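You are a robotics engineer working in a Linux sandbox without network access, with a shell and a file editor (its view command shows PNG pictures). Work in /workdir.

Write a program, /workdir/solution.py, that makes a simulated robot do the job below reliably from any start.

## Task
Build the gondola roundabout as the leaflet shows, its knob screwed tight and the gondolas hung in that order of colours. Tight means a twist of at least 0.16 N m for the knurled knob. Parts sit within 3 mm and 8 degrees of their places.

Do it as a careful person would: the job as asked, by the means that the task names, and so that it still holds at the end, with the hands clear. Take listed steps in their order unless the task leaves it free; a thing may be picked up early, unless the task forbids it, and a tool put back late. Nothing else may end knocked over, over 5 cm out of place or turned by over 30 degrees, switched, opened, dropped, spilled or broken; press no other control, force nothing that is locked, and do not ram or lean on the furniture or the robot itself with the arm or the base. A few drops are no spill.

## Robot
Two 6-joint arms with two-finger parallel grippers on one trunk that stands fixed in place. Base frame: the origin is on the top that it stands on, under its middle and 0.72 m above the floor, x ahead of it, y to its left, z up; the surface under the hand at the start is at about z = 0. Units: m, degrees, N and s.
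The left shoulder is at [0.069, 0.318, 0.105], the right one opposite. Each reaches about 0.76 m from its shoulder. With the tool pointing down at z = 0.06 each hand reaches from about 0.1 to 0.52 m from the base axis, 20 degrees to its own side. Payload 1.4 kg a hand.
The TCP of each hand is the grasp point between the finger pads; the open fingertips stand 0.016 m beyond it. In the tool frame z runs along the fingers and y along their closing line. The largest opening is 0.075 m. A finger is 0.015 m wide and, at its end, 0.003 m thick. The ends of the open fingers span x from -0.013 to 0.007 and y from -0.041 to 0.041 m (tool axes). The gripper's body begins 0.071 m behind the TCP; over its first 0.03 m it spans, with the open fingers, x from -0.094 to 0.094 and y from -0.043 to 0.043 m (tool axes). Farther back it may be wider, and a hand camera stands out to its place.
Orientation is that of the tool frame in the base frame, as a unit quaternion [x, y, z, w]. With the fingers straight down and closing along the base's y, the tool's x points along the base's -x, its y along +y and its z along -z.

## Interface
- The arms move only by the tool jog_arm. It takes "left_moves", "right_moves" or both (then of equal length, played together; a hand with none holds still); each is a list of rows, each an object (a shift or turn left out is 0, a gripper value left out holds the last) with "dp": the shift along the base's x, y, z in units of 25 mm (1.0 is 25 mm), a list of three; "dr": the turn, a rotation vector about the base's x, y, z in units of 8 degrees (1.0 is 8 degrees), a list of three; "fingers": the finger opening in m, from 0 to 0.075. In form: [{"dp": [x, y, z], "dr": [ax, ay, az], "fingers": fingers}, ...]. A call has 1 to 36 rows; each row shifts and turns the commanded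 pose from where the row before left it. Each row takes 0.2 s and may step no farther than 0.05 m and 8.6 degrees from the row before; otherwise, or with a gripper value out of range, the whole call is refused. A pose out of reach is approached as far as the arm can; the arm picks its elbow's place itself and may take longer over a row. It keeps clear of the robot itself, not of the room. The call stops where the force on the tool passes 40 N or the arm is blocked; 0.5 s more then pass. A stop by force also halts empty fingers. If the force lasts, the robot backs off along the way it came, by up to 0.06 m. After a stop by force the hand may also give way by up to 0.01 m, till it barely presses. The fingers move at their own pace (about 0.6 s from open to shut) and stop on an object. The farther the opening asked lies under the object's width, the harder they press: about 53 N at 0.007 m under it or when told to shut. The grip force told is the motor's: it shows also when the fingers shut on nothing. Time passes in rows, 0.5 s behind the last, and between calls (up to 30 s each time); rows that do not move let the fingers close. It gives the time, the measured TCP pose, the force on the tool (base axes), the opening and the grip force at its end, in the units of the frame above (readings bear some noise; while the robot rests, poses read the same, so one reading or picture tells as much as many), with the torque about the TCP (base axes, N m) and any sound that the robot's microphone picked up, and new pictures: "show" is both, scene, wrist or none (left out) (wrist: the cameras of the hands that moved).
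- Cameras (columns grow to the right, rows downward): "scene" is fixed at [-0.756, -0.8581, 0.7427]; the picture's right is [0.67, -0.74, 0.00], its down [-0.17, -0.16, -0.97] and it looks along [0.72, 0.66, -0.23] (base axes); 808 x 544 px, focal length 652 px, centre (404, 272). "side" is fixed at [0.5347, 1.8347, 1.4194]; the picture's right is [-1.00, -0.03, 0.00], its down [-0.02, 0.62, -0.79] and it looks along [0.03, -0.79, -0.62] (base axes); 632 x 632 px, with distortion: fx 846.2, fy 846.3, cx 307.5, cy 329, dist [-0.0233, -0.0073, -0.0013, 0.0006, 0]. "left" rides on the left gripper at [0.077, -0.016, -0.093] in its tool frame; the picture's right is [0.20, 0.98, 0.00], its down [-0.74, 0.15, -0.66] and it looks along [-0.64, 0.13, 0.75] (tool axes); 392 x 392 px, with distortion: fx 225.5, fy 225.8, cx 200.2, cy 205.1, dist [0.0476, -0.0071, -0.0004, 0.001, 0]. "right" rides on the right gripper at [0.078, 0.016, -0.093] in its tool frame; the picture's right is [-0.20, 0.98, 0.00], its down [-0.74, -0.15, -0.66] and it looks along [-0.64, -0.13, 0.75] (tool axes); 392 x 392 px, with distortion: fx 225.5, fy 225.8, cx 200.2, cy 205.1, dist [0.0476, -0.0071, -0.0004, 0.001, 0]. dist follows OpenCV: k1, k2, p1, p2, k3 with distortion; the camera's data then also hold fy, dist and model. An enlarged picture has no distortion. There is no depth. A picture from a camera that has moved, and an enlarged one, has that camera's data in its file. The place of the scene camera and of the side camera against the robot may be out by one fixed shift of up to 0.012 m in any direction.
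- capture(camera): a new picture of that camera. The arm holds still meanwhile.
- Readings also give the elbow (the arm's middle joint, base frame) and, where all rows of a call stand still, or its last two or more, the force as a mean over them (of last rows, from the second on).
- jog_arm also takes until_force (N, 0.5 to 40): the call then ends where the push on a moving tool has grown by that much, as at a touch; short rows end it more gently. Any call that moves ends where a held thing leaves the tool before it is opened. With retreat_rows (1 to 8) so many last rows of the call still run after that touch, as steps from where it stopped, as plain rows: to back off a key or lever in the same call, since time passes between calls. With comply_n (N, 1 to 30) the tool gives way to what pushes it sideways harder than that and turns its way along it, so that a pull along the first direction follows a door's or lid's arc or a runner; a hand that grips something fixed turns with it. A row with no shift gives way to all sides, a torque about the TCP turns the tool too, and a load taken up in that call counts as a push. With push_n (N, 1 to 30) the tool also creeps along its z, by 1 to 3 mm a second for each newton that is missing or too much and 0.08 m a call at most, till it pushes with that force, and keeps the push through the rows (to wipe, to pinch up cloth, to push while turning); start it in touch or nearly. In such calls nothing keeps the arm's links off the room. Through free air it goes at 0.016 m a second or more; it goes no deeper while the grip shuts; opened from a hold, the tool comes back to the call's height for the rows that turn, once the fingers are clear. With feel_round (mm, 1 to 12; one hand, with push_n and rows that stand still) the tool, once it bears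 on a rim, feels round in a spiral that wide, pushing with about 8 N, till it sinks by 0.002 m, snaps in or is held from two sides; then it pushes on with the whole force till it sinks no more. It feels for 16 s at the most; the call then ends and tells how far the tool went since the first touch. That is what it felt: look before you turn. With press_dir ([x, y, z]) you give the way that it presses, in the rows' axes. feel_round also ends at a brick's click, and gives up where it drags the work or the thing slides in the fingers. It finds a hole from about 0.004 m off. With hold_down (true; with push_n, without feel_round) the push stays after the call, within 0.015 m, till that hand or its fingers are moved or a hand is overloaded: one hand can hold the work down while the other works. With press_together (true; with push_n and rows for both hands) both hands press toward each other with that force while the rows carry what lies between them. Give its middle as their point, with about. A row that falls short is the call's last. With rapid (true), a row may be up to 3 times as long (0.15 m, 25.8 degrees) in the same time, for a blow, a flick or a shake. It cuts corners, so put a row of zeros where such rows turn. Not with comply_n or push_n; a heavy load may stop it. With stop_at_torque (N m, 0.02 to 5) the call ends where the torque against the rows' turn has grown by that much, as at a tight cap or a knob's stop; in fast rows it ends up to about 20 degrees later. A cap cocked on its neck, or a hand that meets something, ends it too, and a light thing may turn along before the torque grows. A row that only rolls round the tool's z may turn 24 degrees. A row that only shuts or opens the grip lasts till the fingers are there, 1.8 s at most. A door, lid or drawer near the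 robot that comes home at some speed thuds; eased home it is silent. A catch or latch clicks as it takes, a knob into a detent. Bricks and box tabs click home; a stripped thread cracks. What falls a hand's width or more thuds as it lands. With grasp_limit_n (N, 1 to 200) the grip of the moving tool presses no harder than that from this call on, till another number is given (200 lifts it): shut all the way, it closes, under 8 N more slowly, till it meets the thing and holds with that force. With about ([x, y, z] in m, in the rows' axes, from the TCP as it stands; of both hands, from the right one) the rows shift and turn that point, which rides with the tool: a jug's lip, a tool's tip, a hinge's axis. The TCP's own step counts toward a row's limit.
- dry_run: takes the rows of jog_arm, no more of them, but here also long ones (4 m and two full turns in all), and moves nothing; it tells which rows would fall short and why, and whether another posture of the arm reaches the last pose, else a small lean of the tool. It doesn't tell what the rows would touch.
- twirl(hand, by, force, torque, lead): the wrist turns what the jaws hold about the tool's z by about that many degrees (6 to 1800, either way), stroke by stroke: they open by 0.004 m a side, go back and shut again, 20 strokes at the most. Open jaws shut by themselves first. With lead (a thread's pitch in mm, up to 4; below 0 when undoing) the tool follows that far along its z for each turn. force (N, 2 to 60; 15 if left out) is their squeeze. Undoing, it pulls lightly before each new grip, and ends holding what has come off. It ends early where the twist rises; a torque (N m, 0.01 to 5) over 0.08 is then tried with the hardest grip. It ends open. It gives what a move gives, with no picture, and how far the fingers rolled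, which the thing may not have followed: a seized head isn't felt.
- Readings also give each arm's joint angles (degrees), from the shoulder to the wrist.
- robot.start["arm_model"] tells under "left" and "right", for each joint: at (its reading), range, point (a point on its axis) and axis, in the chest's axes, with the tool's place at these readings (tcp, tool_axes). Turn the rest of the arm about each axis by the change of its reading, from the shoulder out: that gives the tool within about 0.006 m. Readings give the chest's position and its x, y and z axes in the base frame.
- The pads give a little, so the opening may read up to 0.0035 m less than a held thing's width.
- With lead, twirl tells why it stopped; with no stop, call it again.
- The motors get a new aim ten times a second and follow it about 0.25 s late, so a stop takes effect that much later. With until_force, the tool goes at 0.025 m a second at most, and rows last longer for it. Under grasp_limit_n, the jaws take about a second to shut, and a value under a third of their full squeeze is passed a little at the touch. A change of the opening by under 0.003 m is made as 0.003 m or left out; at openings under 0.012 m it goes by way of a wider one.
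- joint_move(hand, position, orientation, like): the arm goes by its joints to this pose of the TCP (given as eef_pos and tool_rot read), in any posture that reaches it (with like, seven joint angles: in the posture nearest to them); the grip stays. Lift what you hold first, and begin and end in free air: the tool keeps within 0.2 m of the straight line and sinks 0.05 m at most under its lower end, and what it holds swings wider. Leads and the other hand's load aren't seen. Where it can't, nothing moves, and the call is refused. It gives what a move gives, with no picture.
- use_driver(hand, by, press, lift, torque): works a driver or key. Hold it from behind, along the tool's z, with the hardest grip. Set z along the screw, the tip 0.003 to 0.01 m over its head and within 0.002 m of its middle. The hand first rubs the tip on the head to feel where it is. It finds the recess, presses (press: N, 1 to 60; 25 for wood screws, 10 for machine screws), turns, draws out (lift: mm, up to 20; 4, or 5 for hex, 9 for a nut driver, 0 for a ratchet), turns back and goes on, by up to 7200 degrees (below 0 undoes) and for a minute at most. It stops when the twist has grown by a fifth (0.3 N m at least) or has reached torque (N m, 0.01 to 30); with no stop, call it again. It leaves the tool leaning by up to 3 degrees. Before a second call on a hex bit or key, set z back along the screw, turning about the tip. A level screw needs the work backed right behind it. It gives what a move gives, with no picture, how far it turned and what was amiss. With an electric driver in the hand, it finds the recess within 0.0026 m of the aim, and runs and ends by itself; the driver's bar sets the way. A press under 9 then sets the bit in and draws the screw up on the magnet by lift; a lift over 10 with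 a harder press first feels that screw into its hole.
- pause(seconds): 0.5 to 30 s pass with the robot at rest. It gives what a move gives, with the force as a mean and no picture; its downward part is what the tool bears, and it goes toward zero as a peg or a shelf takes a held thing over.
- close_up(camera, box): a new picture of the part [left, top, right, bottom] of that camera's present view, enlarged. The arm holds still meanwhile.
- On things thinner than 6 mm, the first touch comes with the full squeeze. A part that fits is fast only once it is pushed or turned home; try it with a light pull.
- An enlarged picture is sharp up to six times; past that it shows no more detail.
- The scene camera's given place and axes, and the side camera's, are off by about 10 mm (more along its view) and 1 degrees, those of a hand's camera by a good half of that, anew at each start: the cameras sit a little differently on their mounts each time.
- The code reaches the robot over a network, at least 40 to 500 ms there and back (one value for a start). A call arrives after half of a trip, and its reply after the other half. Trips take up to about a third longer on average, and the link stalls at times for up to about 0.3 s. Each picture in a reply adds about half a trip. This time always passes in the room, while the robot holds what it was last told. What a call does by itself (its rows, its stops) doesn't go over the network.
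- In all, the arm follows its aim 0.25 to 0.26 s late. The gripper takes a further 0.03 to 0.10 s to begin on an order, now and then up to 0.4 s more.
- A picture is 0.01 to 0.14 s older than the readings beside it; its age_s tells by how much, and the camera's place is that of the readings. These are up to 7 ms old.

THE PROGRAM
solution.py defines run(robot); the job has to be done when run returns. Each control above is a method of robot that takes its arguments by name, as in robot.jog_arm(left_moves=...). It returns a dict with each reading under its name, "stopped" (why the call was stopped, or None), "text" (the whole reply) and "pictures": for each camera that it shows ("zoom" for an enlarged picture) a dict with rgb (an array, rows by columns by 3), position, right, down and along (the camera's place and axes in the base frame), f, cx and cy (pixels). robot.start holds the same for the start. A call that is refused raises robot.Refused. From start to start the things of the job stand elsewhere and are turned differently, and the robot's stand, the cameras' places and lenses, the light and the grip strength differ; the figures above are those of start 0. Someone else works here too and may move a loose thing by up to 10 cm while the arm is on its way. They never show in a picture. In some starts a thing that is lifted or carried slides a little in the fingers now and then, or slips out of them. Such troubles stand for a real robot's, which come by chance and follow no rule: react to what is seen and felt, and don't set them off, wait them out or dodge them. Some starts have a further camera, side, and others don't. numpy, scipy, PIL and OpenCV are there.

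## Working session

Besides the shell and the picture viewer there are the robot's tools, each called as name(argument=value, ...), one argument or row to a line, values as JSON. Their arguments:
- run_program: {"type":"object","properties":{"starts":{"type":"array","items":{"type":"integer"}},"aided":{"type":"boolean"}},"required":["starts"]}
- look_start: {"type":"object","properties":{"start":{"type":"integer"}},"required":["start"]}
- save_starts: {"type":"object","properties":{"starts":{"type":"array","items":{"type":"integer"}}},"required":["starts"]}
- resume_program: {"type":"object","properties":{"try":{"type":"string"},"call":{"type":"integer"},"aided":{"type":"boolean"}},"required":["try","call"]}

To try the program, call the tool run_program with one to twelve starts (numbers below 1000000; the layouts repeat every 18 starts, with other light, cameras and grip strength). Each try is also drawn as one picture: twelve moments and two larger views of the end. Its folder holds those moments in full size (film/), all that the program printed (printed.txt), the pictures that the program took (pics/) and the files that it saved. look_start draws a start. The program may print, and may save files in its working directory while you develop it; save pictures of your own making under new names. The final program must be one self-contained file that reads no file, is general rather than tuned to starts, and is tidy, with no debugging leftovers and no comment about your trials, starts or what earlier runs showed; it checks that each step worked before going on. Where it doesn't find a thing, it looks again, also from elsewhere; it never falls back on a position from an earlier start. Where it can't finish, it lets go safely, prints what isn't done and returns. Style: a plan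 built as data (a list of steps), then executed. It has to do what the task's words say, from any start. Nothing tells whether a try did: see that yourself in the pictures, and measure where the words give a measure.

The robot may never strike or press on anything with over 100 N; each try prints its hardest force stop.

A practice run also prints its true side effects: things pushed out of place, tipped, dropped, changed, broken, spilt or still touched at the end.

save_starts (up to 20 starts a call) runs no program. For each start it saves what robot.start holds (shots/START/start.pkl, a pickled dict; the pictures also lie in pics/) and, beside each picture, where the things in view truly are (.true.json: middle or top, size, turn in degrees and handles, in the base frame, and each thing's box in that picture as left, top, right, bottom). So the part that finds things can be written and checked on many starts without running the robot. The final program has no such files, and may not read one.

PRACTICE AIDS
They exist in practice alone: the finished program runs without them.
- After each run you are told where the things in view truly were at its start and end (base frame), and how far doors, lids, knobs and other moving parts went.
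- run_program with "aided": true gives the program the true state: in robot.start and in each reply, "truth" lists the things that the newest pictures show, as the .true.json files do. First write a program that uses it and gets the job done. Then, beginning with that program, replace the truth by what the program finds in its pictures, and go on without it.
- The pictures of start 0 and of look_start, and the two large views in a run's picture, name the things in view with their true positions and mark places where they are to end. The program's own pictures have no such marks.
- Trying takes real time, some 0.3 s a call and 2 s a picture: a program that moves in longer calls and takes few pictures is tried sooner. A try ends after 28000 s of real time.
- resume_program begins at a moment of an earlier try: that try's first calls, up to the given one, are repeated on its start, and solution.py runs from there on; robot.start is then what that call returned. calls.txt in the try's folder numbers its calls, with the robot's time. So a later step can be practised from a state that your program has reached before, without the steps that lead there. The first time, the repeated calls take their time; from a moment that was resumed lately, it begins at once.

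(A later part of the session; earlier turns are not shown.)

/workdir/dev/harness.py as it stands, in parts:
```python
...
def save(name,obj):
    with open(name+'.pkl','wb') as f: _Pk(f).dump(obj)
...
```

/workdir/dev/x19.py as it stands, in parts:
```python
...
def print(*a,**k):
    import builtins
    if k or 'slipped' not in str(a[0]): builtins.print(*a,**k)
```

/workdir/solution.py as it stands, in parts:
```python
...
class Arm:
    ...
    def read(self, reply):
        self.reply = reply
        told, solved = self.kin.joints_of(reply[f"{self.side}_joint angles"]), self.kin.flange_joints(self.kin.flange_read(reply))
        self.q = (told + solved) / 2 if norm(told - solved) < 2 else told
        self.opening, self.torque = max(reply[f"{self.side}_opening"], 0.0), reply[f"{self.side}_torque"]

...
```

run_program(
  starts=[200,203,206,209,212,215,216,223,229,238],
)

```text
start 200: the program ran to its end; ended at 2941 s after 1619 calls; force stops 0; side effects: none; picture: runs/048_start200/film.png
truly, at the start (base frame, m): roundabout base middle [0.36, 0.145, 0.098], turned -90.0 degrees; toy fir middle [0.519, 0.489, 0.035], turned 86.0 degrees; toy fir middle [0.519, 0.436, 0.035], turned 26.0 degrees; red slalom flag middle [0.465, 0.364, 0.041], turned -90.0 degrees; blue slalom flag middle [0.465, 0.296, 0.041], turned -90.0 degrees; station house middle [0.362, 0.412, 0.024], turned 104.0 degrees; station roof middle [0.28, 0.39, 0.02], turned -90.0 degrees; long mast sleeve middle [0.28, 0.305, 0.027], turned -90.0 degrees; short mast sleeve middle [0.201, -0.275, 0.01], turned 102.0 degrees; bearing ring middle [0.272, -0.323, 0.014], turned -105.0 degrees; lift wheel middle [0.412, -0.393, 0.021], turned 92.0 degrees; red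 gondola middle [0.447, 0.461, 0.046], turned -28.0 degrees; yellow gondola middle [0.317, -0.156, 0.046], turned -118.0 degrees; blue gondola middle [0.36, 0.601, 0.017], turned 3.0 degrees; green gondola middle [0.429, -0.21, 0.046], turned 142.0 degrees; orange gondola middle [0.506, 0.376, 0.046], turned -102.0 degrees
truly, at the end (base frame, m): roundabout base middle [0.36, 0.145, 0.098], turned -90.0 degrees; toy fir middle [0.438, 0.067, 0.054], turned 42.0 degrees; toy fir middle [0.438, 0.223, 0.054], turned -44.0 degrees; red slalom flag middle [0.281, 0.223, 0.051], turned -90.0 degrees; blue slalom flag middle [0.281, 0.066, 0.051], turned -90.0 degrees; station house middle [0.36, 0.144, 0.046], turned 66.0 degrees; station roof middle [0.36, 0.144, 0.072], turned -138.0 degrees; long mast sleeve middle [0.36, 0.144, 0.101], turned -132.0 degrees; short mast sleeve middle [0.36, 0.145, 0.131], turned -46.0 degrees; bearing ring middle [0.36, 0.145, 0.147], turned -61.0 degrees; lift wheel middle [0.36, 0.145, 0.164], turned 149.0 degrees; red gondola middle [0.294, 0.183, 0.137], turned -86.0 degrees; yellow gondola middle [0.293, 0.107, 0.137], turned -55.0 degrees; blue gondola middle [0.359, 0.069, 0.137], turned -119.0 degrees; green gondola middle [0.425, 0.106, 0.137], turned 50.0 degrees; orange gondola middle [0.427, 0.182, 0.137], turned -106.0 degrees
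SlideOnMast(name='short sleeve', height=109, yaw=0): the short sleeve is not where it should be
Hang(name='green gondola', fork=5): the green gondola slipped out of the left hand
Hang(name='green gondola', fork=5): the green gondola does not go into its fork
The roundabout is built.

start 203: the program ran to its end; ended at 2798 s after 1474 calls; force stops 0; side effects: none; picture: runs/048_start203/film.png
truly, at the start (base frame, m): roundabout base middle [0.26, 0.195, 0.098], turned -90.0 degrees; toy fir middle [0.49, 0.324, 0.014], turned 92.0 degrees; toy fir middle [0.311, 0.562, 0.044], turned 152.0 degrees; red slalom flag middle [0.365, 0.414, 0.041], turned -90.0 degrees; blue slalom flag middle [0.365, 0.346, 0.041], turned -90.0 degrees; station house middle [0.14, 0.552, 0.024], turned 161.0 degrees; station roof middle [0.18, 0.44, 0.02], turned -90.0 degrees; long mast sleeve middle [0.197, 0.351, 0.027], turned 7.0 degrees; short mast sleeve middle [0.201, -0.222, 0.021], turned 108.0 degrees; bearing ring middle [-0.046, -0.208, 0.005], turned -147.0 degrees; lift wheel middle [0.31, -0.29, 0.021], turned -90.0 degrees; red gondola middle [0.3, 0.448, 0.046], turned -23.0 degrees; yellow gondola middle [0.241, -0.145, 0.046], turned -126.0 degrees; blue gondola middle [0.246, 0.584, 0.046], turned -129.0 degrees; green gondola middle [0.373, -0.151, 0.046], turned -150.0 degrees; orange gondola middle [0.484, 0.378, 0.017], turned -93.0 degrees
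truly, at the end (base frame, m): roundabout base middle [0.26, 0.195, 0.098], turned -90.0 degrees; toy fir middle [0.338, 0.117, 0.054], turned 126.0 degrees; toy fir middle [0.338, 0.273, 0.054], turned 141.0 degrees; red slalom flag middle [0.182, 0.273, 0.051], turned 89.0 degrees; blue slalom flag middle [0.182, 0.117, 0.051], turned -90.0 degrees; station house middle [0.259, 0.195, 0.046], turned 60.0 degrees; station roof middle [0.259, 0.195, 0.072], turned 139.0 degrees; long mast sleeve middle [0.259, 0.195, 0.101], turned -77.0 degrees; short mast sleeve middle [0.259, 0.195, 0.131], turned 144.0 degrees; bearing ring middle [0.259, 0.195, 0.147], turned -58.0 degrees; lift wheel middle [0.26, 0.196, 0.164], turned 33.0 degrees; red gondola middle [0.192, 0.23, 0.136], turned -80.0 degrees; yellow gondola middle [0.197, 0.153, 0.136], turned -67.0 degrees; blue gondola middle [0.266, 0.12, 0.137], turned 108.0 degrees; green gondola middle [0.33, 0.162, 0.137], turned -120.0 degrees; orange gondola middle [0.324, 0.238, 0.137], turned -122.0 degrees
SlideOnMast(name='ring', height=133, yaw=0): the ring is not where it should be
The roundabout is built.

start 206: the program ran to its end; ended at 2987 s after 1646 calls; force stops 0; side effects: none; picture: runs/048_start206/film.png
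truly, at the start (base frame, m): roundabout base middle [0.36, 0.195, 0.098], turned -90.0 degrees; toy fir middle [0.482, 0.554, 0.044], turned 107.0 degrees; toy fir middle [0.501, 0.495, 0.044], turned 141.0 degrees; red slalom flag middle [0.465, 0.414, 0.041], turned -90.0 degrees; blue slalom flag middle [0.465, 0.346, 0.041], turned -90.0 degrees; station house middle [0.402, 0.464, 0.024], turned -41.0 degrees; station roof middle [0.314, 0.461, 0.02], turned 179.0 degrees; long mast sleeve middle [0.28, 0.355, 0.027], turned -90.0 degrees; short mast sleeve middle [0.201, -0.133, 0.01], turned -90.0 degrees; bearing ring middle [0.136, -0.245, 0.005], turned 36.0 degrees; lift wheel middle [0.4, -0.38, 0.021], turned 14.0 degrees; red gondola middle [0.558, 0.381, 0.017], turned -79.0 degrees; yellow gondola middle [0.35, -0.157, 0.046], turned 71.0 degrees; blue gondola middle [0.286, 0.564, 0.046], turned 3.0 degrees; green gondola middle [0.486, -0.19, 0.046], turned 12.0 degrees; orange gondola middle [0.425, 0.373, 0.046], turned -170.0 degrees
truly, at the end (base frame, m): roundabout base middle [0.36, 0.194, 0.098], turned -90.0 degrees; toy fir middle [0.439, 0.117, 0.054], turned 69.0 degrees; toy fir middle [0.439, 0.273, 0.054], turned 128.0 degrees; red slalom flag middle [0.282, 0.272, 0.051], turned -91.0 degrees; blue slalom flag middle [0.282, 0.116, 0.051], turned -91.0 degrees; station house middle [0.36, 0.195, 0.046], turned -75.0 degrees; station roof middle [0.361, 0.194, 0.072], turned 132.0 degrees; long mast sleeve middle [0.36, 0.195, 0.101], turned -133.0 degrees; short mast sleeve middle [0.361, 0.195, 0.131], turned -33.0 degrees; bearing ring middle [0.36, 0.195, 0.147], turned -126.0 degrees; lift wheel middle [0.361, 0.195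, 0.164], turned 146.0 degrees; red gondola middle [0.297, 0.238, 0.136], turned -34.0 degrees; yellow gondola middle [0.292, 0.16, 0.136], turned 131.0 degrees; blue gondola middle [0.356, 0.119, 0.137], turned -118.0 degrees; green gondola middle [0.423, 0.153, 0.137], turned 70.0 degrees; orange gondola middle [0.427, 0.229, 0.137], turned -161.0 degrees
SlideOnMast(name='wheel', height=142, yaw=-90): the wheel is not where it should be
Hang(name='red gondola', fork=2): the red gondola slipped out of the left hand
The roundabout is built.

start 209: the program ran to its end; ended at 2731 s after 1386 calls; force stops 0; side effects: none; picture: runs/048_start209/film.png
truly, at the start (base frame, m): roundabout base middle [0.26, 0.195, 0.098], turned -90.0 degrees; toy fir middle [0.351, 0.561, 0.044], turned 40.0 degrees; toy fir middle [0.485, 0.567, 0.014], turned -112.0 degrees; red slalom flag middle [0.365, 0.414, 0.041], turned -90.0 degrees; blue slalom flag middle [0.365, 0.346, 0.041], turned -90.0 degrees; station house middle [0.17, 0.568, 0.024], turned -99.0 degrees; station roof middle [0.18, 0.44, 0.02], turned -90.0 degrees; long mast sleeve middle [0.18, 0.355, 0.027], turned -90.0 degrees; short mast sleeve middle [0.139, -0.193, 0.021], turned -142.0 degrees; bearing ring middle [0.133, -0.368, 0.014], turned -21.0 degrees; lift wheel middle [0.313, -0.32, 0.021], turned 92.0 degrees; red gondola middle [0.283, 0.433, 0.046], turned 96.0 degrees; yellow gondola middle [0.258, -0.194, 0.046], turned 172.0 degrees; blue gondola middle [0.252, 0.546, 0.046], turned 60.0 degrees; green gondola middle [0.357, -0.143, 0.046], turned 162.0 degrees; orange gondola middle [0.275, 0.485, 0.046], turned -90.0 degrees
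truly, at the end (base frame, m): roundabout base middle [0.26, 0.195, 0.098], turned -90.0 degrees; toy fir middle [0.338, 0.272, 0.054], turned 37.0 degrees; toy fir middle [0.338, 0.117, 0.054], turned -19.0 degrees; red slalom flag middle [0.182, 0.273, 0.051], turned 89.0 degrees; blue slalom flag middle [0.182, 0.118, 0.051], turned -91.0 degrees; station house middle [0.26, 0.195, 0.046], turned 179.0 degrees; station roof middle [0.26, 0.195, 0.072], turned -110.0 degrees; long mast sleeve middle [0.26, 0.195, 0.101], turned -63.0 degrees; short mast sleeve middle [0.261, 0.195, 0.131], turned -99.0 degrees; bearing ring middle [0.261, 0.195, 0.147], turned -53.0 degrees; lift wheel middle [0.261, 0.195, 0.164], turned -152.0 degrees; red gondola middle [0.195, 0.236, 0.137], turned 29.0 degrees; yellow gondola middle [0.194, 0.159, 0.137], turned -143.0 degrees; blue gondola middle [0.257, 0.12, 0.137], turned -60.0 degrees; green gondola middle [0.324, 0.155, 0.137], turned -177.0 degrees; orange gondola middle [0.328, 0.23, 0.137], turned -129.0 degrees
The roundabout is built.

start 212: the program ran to its end; ended at 2472 s after 1362 calls; force stops 0; side effects: none; picture: runs/048_start212/film.png
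truly, at the start (base frame, m): roundabout base middle [0.36, 0.195, 0.098], turned -90.0 degrees; toy fir middle [0.517, 0.523, 0.035], turned 88.0 degrees; toy fir middle [0.376, 0.664, 0.014], turned 53.0 degrees; red slalom flag middle [0.465, 0.414, 0.041], turned -90.0 degrees; blue slalom flag middle [0.465, 0.346, 0.041], turned -90.0 degrees; station house middle [0.295, 0.57, 0.024], turned 87.0 degrees; station roof middle [0.28, 0.44, 0.02], turned -90.0 degrees; long mast sleeve middle [0.299, 0.362, 0.027], turned 29.0 degrees; short mast sleeve middle [0.167, -0.202, 0.012], turned -165.0 degrees; bearing ring middle [0.22, -0.364, 0.009], turned -130.0 degrees; lift wheel middle [0.41, -0.29, 0.021], turned -90.0 degrees; red gondola middle [0.375, 0.415, 0.046], turned -90.0 degrees; yellow gondola middle [0.332, -0.133, 0.046], turned -72.0 degrees; blue gondola middle [0.435, 0.575, 0.046], turned -163.0 degrees; green gondola middle [0.328, 0.052, 0.046], turned -3.0 degrees; orange gondola middle [0.359, 0.504, 0.046], turned 95.0 degrees
truly, at the end (base frame, m): roundabout base middle [0.36, 0.194, 0.098], turned -90.0 degrees; toy fir middle [0.439, 0.273, 0.054], turned 83.0 degrees; toy fir middle [0.439, 0.117, 0.054], turned -126.0 degrees; red slalom flag middle [0.283, 0.273, 0.051], turned -90.0 degrees; blue slalom flag middle [0.283, 0.117, 0.051], turned -90.0 degrees; station house middle [0.36, 0.195, 0.046], turned 53.0 degrees; station roof middle [0.36, 0.194, 0.072], turned -135.0 degrees; long mast sleeve middle [0.361, 0.194, 0.101], turned 5.0 degrees; short mast sleeve middle [0.361, 0.195, 0.131], turned -95.0 degrees; bearing ring middle [0.361, 0.194, 0.147], turned 50.0 degrees; lift wheel middle [0.361, 0.195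, 0.164], turned -34.0 degrees; red gondola middle [0.298, 0.236, 0.137], turned -129.0 degrees; yellow gondola middle [0.293, 0.16, 0.137], turned -16.0 degrees; blue gondola middle [0.356, 0.12, 0.137], turned 95.0 degrees; green gondola middle [0.425, 0.153, 0.137], turned -16.0 degrees; orange gondola middle [0.429, 0.229, 0.137], turned 78.0 degrees
SlideOnMast(name='house', height=21, yaw=0): the house slipped out of the left hand
The roundabout is built.

start 215: the program ran to its end; ended at 2850 s after 1483 calls; force stops 0; side effects: none; picture: runs/048_start215/film.png
truly, at the start (base frame, m): roundabout base middle [0.31, 0.345, 0.098], turned -90.0 degrees; toy fir middle [0.407, 0.647, 0.044], turned -71.0 degrees; toy fir middle [0.331, 0.499, 0.044], turned -4.0 degrees; red slalom flag middle [0.415, 0.564, 0.041], turned -90.0 degrees; blue slalom flag middle [0.415, 0.496, 0.041], turned -90.0 degrees; station house middle [0.169, 0.696, 0.021], turned 57.0 degrees; station roof middle [0.261, 0.632, 0.02], turned -166.0 degrees; long mast sleeve middle [0.241, 0.486, 0.027], turned 168.0 degrees; short mast sleeve middle [0.214, -0.227, 0.021], turned -136.0 degrees; bearing ring middle [0.018, -0.081, 0.005], turned 6.0 degrees; lift wheel middle [0.363, -0.227, 0.021], turned 83.0 degrees; red gondola middle [0.325, 0.565, 0.046], turned -90.0 degrees; yellow gondola middle [0.255, 0.04, 0.046], turned -125.0 degrees; blue gondola middle [0.536, 0.561, 0.017], turned 89.0 degrees; green gondola middle [0.22, 0.138, 0.046], turned -26.0 degrees; orange gondola middle [0.378, 0.545, 0.046], turned 176.0 degrees
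truly, at the end (base frame, m): roundabout base middle [0.31, 0.345, 0.098], turned -90.0 degrees; toy fir middle [0.387, 0.267, 0.054], turned -148.0 degrees; toy fir middle [0.388, 0.422, 0.054], turned -49.0 degrees; red slalom flag middle [0.232, 0.424, 0.051], turned -90.0 degrees; blue slalom flag middle [0.232, 0.268, 0.051], turned -92.0 degrees; station house middle [0.31, 0.345, 0.046], turned -85.0 degrees; station roof middle [0.309, 0.345, 0.072], turned 157.0 degrees; long mast sleeve middle [0.31, 0.345, 0.101], turned 91.0 degrees; short mast sleeve middle [0.31, 0.345, 0.131], turned -116.0 degrees; bearing ring middle [0.311, 0.345, 0.147], turned 124.0 degrees; lift wheel middle [0.31, 0.346, 0.164], turned 149.0 degrees; red gondola middle [0.246, 0.383, 0.137], turned -148.0 degrees; yellow gondola middle [0.246, 0.309, 0.137], turned -71.0 degrees; blue gondola middle [0.308, 0.268, 0.137], turned 99.0 degrees; green gondola middle [0.376, 0.307, 0.137], turned -9.0 degrees; orange gondola middle [0.377, 0.382, 0.137], turned -175.0 degrees
SlideOnMast(name='short sleeve', height=109, yaw=0): the short sleeve slipped out of the left hand
The roundabout is built.

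start 216: the program ran to its end; ended at 2465 s after 1206 calls; force stops 0; side effects: none; picture: runs/048_start216/film.png
truly, at the start (base frame, m): roundabout base middle [0.31, 0.345, 0.098], turned -90.0 degrees; toy fir middle [0.444, 0.721, 0.044], turned 26.0 degrees; toy fir middle [0.377, 0.502, 0.044], turned -14.0 degrees; red slalom flag middle [0.415, 0.564, 0.041], turned -90.0 degrees; blue slalom flag middle [0.415, 0.496, 0.041], turned -90.0 degrees; station house middle [0.256, 0.725, 0.024], turned 24.0 degrees; station roof middle [0.23, 0.59, 0.02], turned -90.0 degrees; long mast sleeve middle [0.245, 0.532, 0.027], turned -157.0 degrees; short mast sleeve middle [0.216, -0.194, 0.021], turned 81.0 degrees; bearing ring middle [0.236, -0.018, 0.014], turned 102.0 degrees; lift wheel middle [0.353, -0.212, 0.021], turned 88.0 degrees; red gondola middle [0.454, 0.623, 0.046], turned 91.0 degrees; yellow gondola middle [0.288, 0.048, 0.046], turned -111.0 degrees; blue gondola middle [0.342, 0.653, 0.046], turned -29.0 degrees; green gondola middle [0.283, 0.206, 0.046], turned 71.0 degrees; orange gondola middle [0.311, 0.584, 0.046], turned 113.0 degrees
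truly, at the end (base frame, m): roundabout base middle [0.31, 0.345, 0.098], turned -90.0 degrees; toy fir middle [0.388, 0.266, 0.054], turned -60.0 degrees; toy fir middle [0.389, 0.423, 0.054], turned 3.0 degrees; red slalom flag middle [0.232, 0.423, 0.051], turned -90.0 degrees; blue slalom flag middle [0.232, 0.267, 0.051], turned -91.0 degrees; station house middle [0.31, 0.345, 0.046], turned -24.0 degrees; station roof middle [0.31, 0.345, 0.072], turned -125.0 degrees; long mast sleeve middle [0.31, 0.344, 0.101], turned 170.0 degrees; short mast sleeve middle [0.31, 0.345, 0.131], turned 164.0 degrees; bearing ring middle [0.31, 0.345, 0.147], turned 171.0 degrees; lift wheel middle [0.311, 0.345, 0.164], turned 148.0 degrees; red gondola middle [0.247, 0.384, 0.136], turned 44.0 degrees; yellow gondola middle [0.245, 0.309, 0.136], turned -56.0 degrees; blue gondola middle [0.308, 0.268, 0.137], turned -95.0 degrees; green gondola middle [0.376, 0.306, 0.137], turned 60.0 degrees; orange gondola middle [0.377, 0.381, 0.137], turned 87.0 degrees
The roundabout is built.

start 223: the program ran to its end; ended at 2514 s after 1408 calls; force stops 0; side effects: none; picture: runs/048_start223/film.png
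truly, at the start (base frame, m): roundabout base middle [0.36, 0.145, 0.098], turned -90.0 degrees; toy fir middle [0.432, 0.479, 0.044], turned 96.0 degrees; toy fir middle [0.5, 0.427, 0.044], turned -166.0 degrees; red slalom flag middle [0.465, 0.364, 0.041], turned -90.0 degrees; blue slalom flag middle [0.465, 0.296, 0.041], turned -90.0 degrees; station house middle [0.293, 0.526, 0.024], turned -2.0 degrees; station roof middle [0.188, 0.469, 0.011], turned -112.0 degrees; long mast sleeve middle [0.312, 0.339, 0.027], turned -153.0 degrees; bearing ring middle [0.236, -0.213, 0.014], turned -114.0 degrees; lift wheel middle [0.391, -0.403, 0.021], turned -83.0 degrees; red gondola middle [0.423, 0.296, 0.046], turned 4.0 degrees; yellow gondola middle [0.332, -0.152, 0.046], turned -92.0 degrees; blue gondola middle [0.369, 0.613, 0.017], turned 4.0 degrees; green gondola middle [0.476, -0.217, 0.046], turned -113.0 degrees; orange gondola middle [0.338, 0.452, 0.046], turned -108.0 degrees; purple gondola middle [0.375, 0.295, 0.046], turned -90.0 degrees
truly, at the end (base frame, m): roundabout base middle [0.36, 0.144, 0.098], turned -90.0 degrees; toy fir middle [0.439, 0.222, 0.054], turned 52.0 degrees; toy fir middle [0.439, 0.066, 0.054], turned 165.0 degrees; red slalom flag middle [0.283, 0.222, 0.051], turned -91.0 degrees; blue slalom flag middle [0.282, 0.066, 0.051], turned -90.0 degrees; station house middle [0.36, 0.145, 0.046], turned -77.0 degrees; station roof middle [0.36, 0.144, 0.072], turned 157.0 degrees; long mast sleeve middle [0.361, 0.144, 0.101], turned -177.0 degrees; short mast sleeve middle [0.361, 0.145, 0.131], turned 115.0 degrees; bearing ring middle [0.36, 0.145, 0.147], turned -66.0 degrees; lift wheel middle [0.36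, 0.145, 0.164], turned -31.0 degrees; red gondola middle [0.295, 0.183, 0.137], turned -12.0 degrees; yellow gondola middle [0.294, 0.107, 0.137], turned -28.0 degrees; blue gondola middle [0.358, 0.069, 0.137], turned -130.0 degrees; green gondola middle [0.425, 0.105, 0.137], turned -51.0 degrees; orange gondola middle [0.427, 0.182, 0.137], turned -130.0 degrees
SlideOnMast(name='wheel', height=142, yaw=-90): the wheel does not go in
SlideOnMast(name='wheel', height=142, yaw=-90): the wheel does not go in
The roundabout is built.

start 229: the program ran to its end; ended at 2297 s after 1255 calls; force stops 0; side effects: none; picture: runs/048_start229/film.png
truly, at the start (base frame, m): roundabout base middle [0.31, 0.145, 0.098], turned -90.0 degrees; toy fir middle [0.468, 0.295, 0.035], turned 119.0 degrees; toy fir middle [0.364, 0.544, 0.035], turned 77.0 degrees; red slalom flag middle [0.415, 0.364, 0.041], turned -90.0 degrees; blue slalom flag middle [0.415, 0.296, 0.041], turned -90.0 degrees; station house middle [0.27, 0.495, 0.024], turned 92.0 degrees; station roof middle [0.23, 0.39, 0.02], turned -90.0 degrees; long mast sleeve middle [0.104, 0.453, 0.018], turned -176.0 degrees; short mast sleeve middle [0.242, -0.338, 0.021], turned -45.0 degrees; bearing ring middle [0.243, -0.283, 0.014], turned -162.0 degrees; lift wheel middle [0.36, -0.34, 0.021], turned -90.0 degrees; red gondola middle [0.273, 0.29, 0.046], turned 28.0 degrees; yellow gondola middle [0.279, -0.154, 0.046], turned -72.0 degrees; blue gondola middle [0.453, 0.488, 0.046], turned 148.0 degrees; green gondola middle [0.373, -0.183, 0.046], turned -68.0 degrees; orange gondola middle [0.348, 0.288, 0.046], turned 6.0 degrees
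truly, at the end (base frame, m): roundabout base middle [0.31, 0.144, 0.098], turned -90.0 degrees; toy fir middle [0.388, 0.066, 0.054], turned 74.0 degrees; toy fir middle [0.388, 0.222, 0.054], turned 20.0 degrees; red slalom flag middle [0.232, 0.222, 0.051], turned -90.0 degrees; blue slalom flag middle [0.232, 0.066, 0.051], turned -91.0 degrees; station house middle [0.31, 0.145, 0.046], turned 11.0 degrees; station roof middle [0.309, 0.145, 0.072], turned -164.0 degrees; long mast sleeve middle [0.31, 0.145, 0.101], turned 45.0 degrees; short mast sleeve middle [0.309, 0.144, 0.131], turned 72.0 degrees; bearing ring middle [0.31, 0.144, 0.147], turned -132.0 degrees; lift wheel middle [0.31, 0.145, 0.164], turned -29.0 degrees; red gondola middle [0.243, 0.181, 0.137], turned -23.0 degrees; yellow gondola middle [0.244, 0.105, 0.137], turned -9.0 degrees; blue gondola middle [0.312, 0.067, 0.137], turned 63.0 degrees; green gondola middle [0.377, 0.109, 0.137], turned -28.0 degrees; orange gondola middle [0.374, 0.184, 0.137], turned 59.0 degrees
The roundabout is built.

start 238: the program ran to its end; ended at 2763 s after 1532 calls; force stops 0; side effects: none; picture: runs/048_start238/film.png
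truly, at the start (base frame, m): roundabout base middle [0.31, 0.145, 0.098], turned -90.0 degrees; toy fir middle [0.294, 0.354, 0.044], turned -117.0 degrees; toy fir middle [0.382, 0.369, 0.044], turned -87.0 degrees; red slalom flag middle [0.415, 0.364, 0.041], turned -90.0 degrees; blue slalom flag middle [0.415, 0.296, 0.041], turned -90.0 degrees; station house middle [0.23, 0.485, 0.024], turned -90.0 degrees; station roof middle [0.23, 0.39, 0.02], turned -90.0 degrees; long mast sleeve middle [0.093, 0.438, 0.018], turned -13.0 degrees; short mast sleeve middle [0.233, -0.377, 0.021], turned 133.0 degrees; bearing ring middle [0.142, -0.223, 0.005], turned 169.0 degrees; lift wheel middle [0.36, -0.34, 0.021], turned -90.0 degrees; red gondola middle [0.535, 0.494, 0.017], turned 86.0 degrees; yellow gondola middle [0.283, -0.162, 0.046], turned 57.0 degrees; blue gondola middle [0.287, 0.515, 0.046], turned 101.0 degrees; green gondola middle [0.423, -0.18, 0.046], turned 70.0 degrees; orange gondola middle [0.376, 0.424, 0.046], turned 175.0 degrees
truly, at the end (base frame, m): roundabout base middle [0.31, 0.145, 0.098], turned -90.0 degrees; toy fir middle [0.389, 0.223, 0.054], turned -142.0 degrees; toy fir middle [0.389, 0.067, 0.054], turned -134.0 degrees; red slalom flag middle [0.233, 0.223, 0.051], turned -91.0 degrees; blue slalom flag middle [0.232, 0.067, 0.051], turned -91.0 degrees; station house middle [0.31, 0.145, 0.046], turned -167.0 degrees; station roof middle [0.311, 0.144, 0.072], turned -165.0 degrees; long mast sleeve middle [0.31, 0.145, 0.101], turned -13.0 degrees; short mast sleeve middle [0.31, 0.145, 0.131], turned -100.0 degrees; bearing ring middle [0.31, 0.145, 0.147], turned -90.0 degrees; lift wheel middle [0.311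, 0.145, 0.164], turned -30.0 degrees; red gondola middle [0.244, 0.184, 0.136], turned 39.0 degrees; yellow gondola middle [0.245, 0.105, 0.136], turned 116.0 degrees; blue gondola middle [0.312, 0.068, 0.137], turned -3.0 degrees; green gondola middle [0.376, 0.106, 0.137], turned 138.0 degrees; orange gondola middle [0.377, 0.182, 0.137], turned 170.0 degrees
SlideOnMast(name='wheel', height=142, yaw=-90): the wheel is not where it should be
The roundabout is built.
```

```bash
cd /workdir && cmp solution.py bak/final_v9.py && echo same && python -c "import ast;ast.parse(open('solution.py').read());print('parses')" && wc -l solution.py && ls -d runs/048* && ls runs/048_start200 && grep -nE "open\(|truth|imwrite|\.save\(|pickle" solution.py | head
```

```text
same
parses
2862 solution.py
runs/048_start200
runs/048_start203
runs/048_start206
runs/048_start209
runs/048_start212
runs/048_start215
runs/048_start216
runs/048_start223
runs/048_start229
runs/048_start238
calls.txt
film
film.png
pics
printed.txt
solution.py
```

View /workdir/runs/048_start200/film.png

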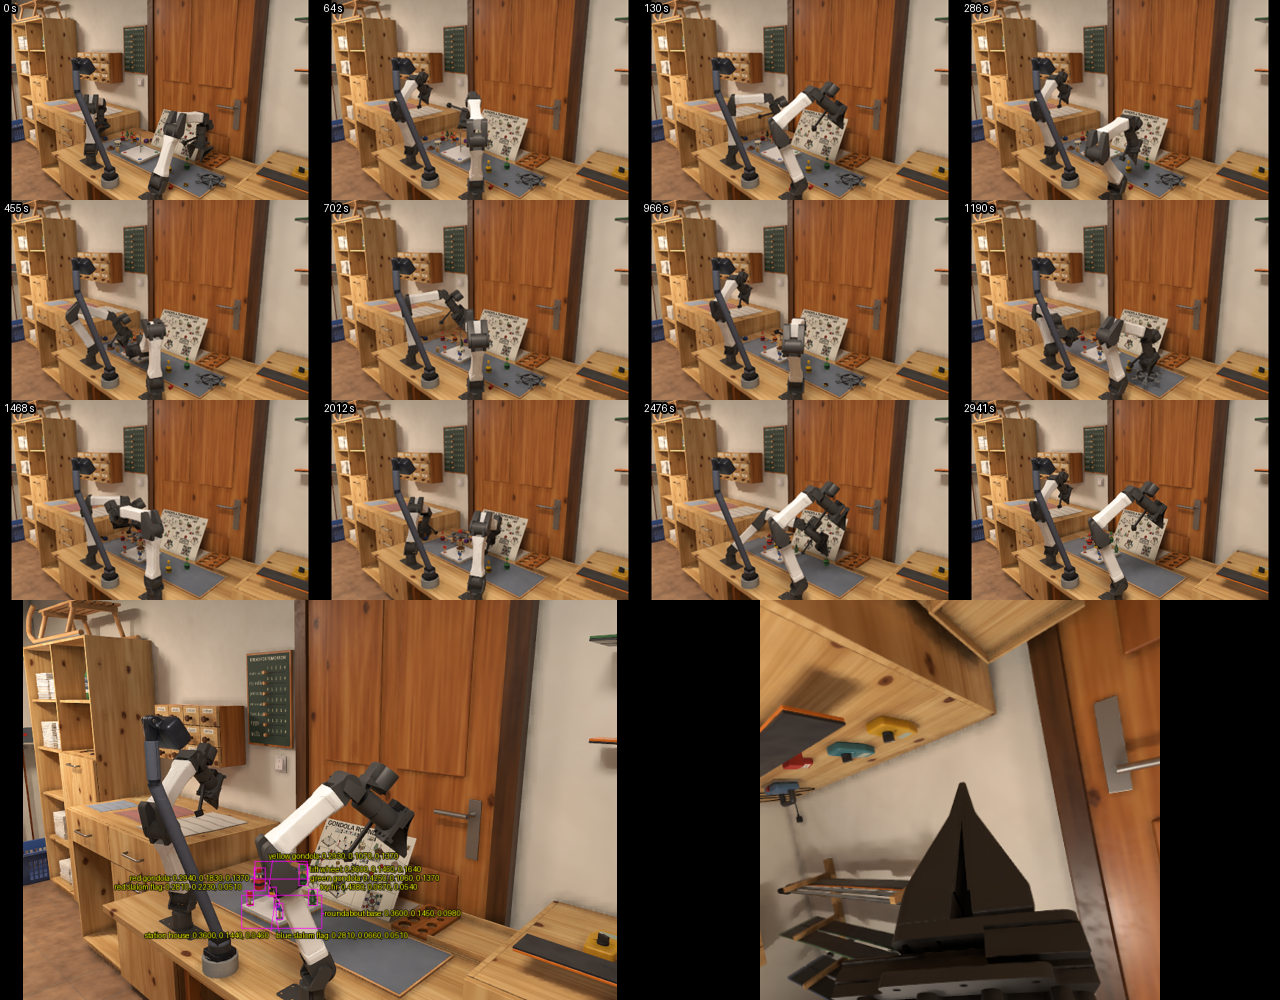

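```bash
cd /workdir && for d in runs/048_*; do echo "== $d"; ls $d/pics | grep -E "png|jpg" | tail -4 | tr '\n' ' '; echo; tail -3 $d/printed.txt; done
python - <<'E'
import glob,re,os
from PIL import Image, ImageDraw
ds=sorted(glob.glob('runs/048_*'))
for part,sub in enumerate((ds[:5],ds[5:])):
    W=Image.new('RGB',(392*4,392*5))
    for r,d in enumerate(sub):
        fs=[f for f in glob.glob(d+'/pics/*') if f.endswith(('png','jpg'))]
        fs.sort(key=lambda f:int(re.match(r'(\d+)',os.path.basename(f)).group(1)))
        for c,f in enumerate(fs[-4:]):
            im=Image.open(f).convert('RGB').resize((392,392))
            ImageDraw.Draw(im).text((3,3),d[-3:]+' '+os.path.basename(f),fill=(255,255,0))
            W.paste(im,(392*c,392*r))
    W.save(f'/tmp/endviews{part}.png')
E
```

```text
== runs/048_start200
964_zoom.png 975_zoom.png 985_zoom.png 996_zoom.png 
Hang(name='green gondola', fork=5): the green gondola slipped out of the left hand
Hang(name='green gondola', fork=5): the green gondola does not go into its fork
The roundabout is built.
== runs/048_start203
964_zoom.png 975_zoom.png 986_zoom.png 997_zoom.png 
SlideOnMast(name='ring', height=133, yaw=0): the ring is not where it should be
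The roundabout is built.
== runs/048_start206
963_zoom.png 974_zoom.png 985_zoom.png 995_zoom.png 
SlideOnMast(name='wheel', height=142, yaw=-90): the wheel is not where it should be
Hang(name='red gondola', fork=2): the red gondola slipped out of the left hand
The roundabout is built.
== runs/048_start209
956_zoom.png 967_zoom.png 978_zoom.png 988_zoom.png 
The roundabout is built.
== runs/048_start212
965_zoom.png 975_zoom.png 986_zoom.png 996_zoom.png 
SlideOnMast(name='house', height=21, yaw=0): the house slipped out of the left hand
The roundabout is built.
== runs/048_start215
959_zoom.png 970_zoom.png 981_zoom.png 992_zoom.png 
SlideOnMast(name='short sleeve', height=109, yaw=0): the short sleeve slipped out of the left hand
The roundabout is built.
== runs/048_start216
995_zoom.png 996_zoom.png 998_zoom.png 999_zoom.png 
The roundabout is built.
== runs/048_start223
959_zoom.png 970_zoom.png 980_zoom.png 992_zoom.png 
SlideOnMast(name='wheel', height=142, yaw=-90): the wheel does not go in
SlideOnMast(name='wheel', height=142, yaw=-90): the wheel does not go in
The roundabout is built.
== runs/048_start229
995_zoom.png 996_zoom.png 998_zoom.png 999_zoom.png 
The roundabout is built.
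== runs/048_start238
956_zoom.png 967_zoom.png 978_zoom.png 989_zoom.png 
SlideOnMast(name='wheel', height=142, yaw=-90): the wheel is not where it should be
The roundabout is built.
```

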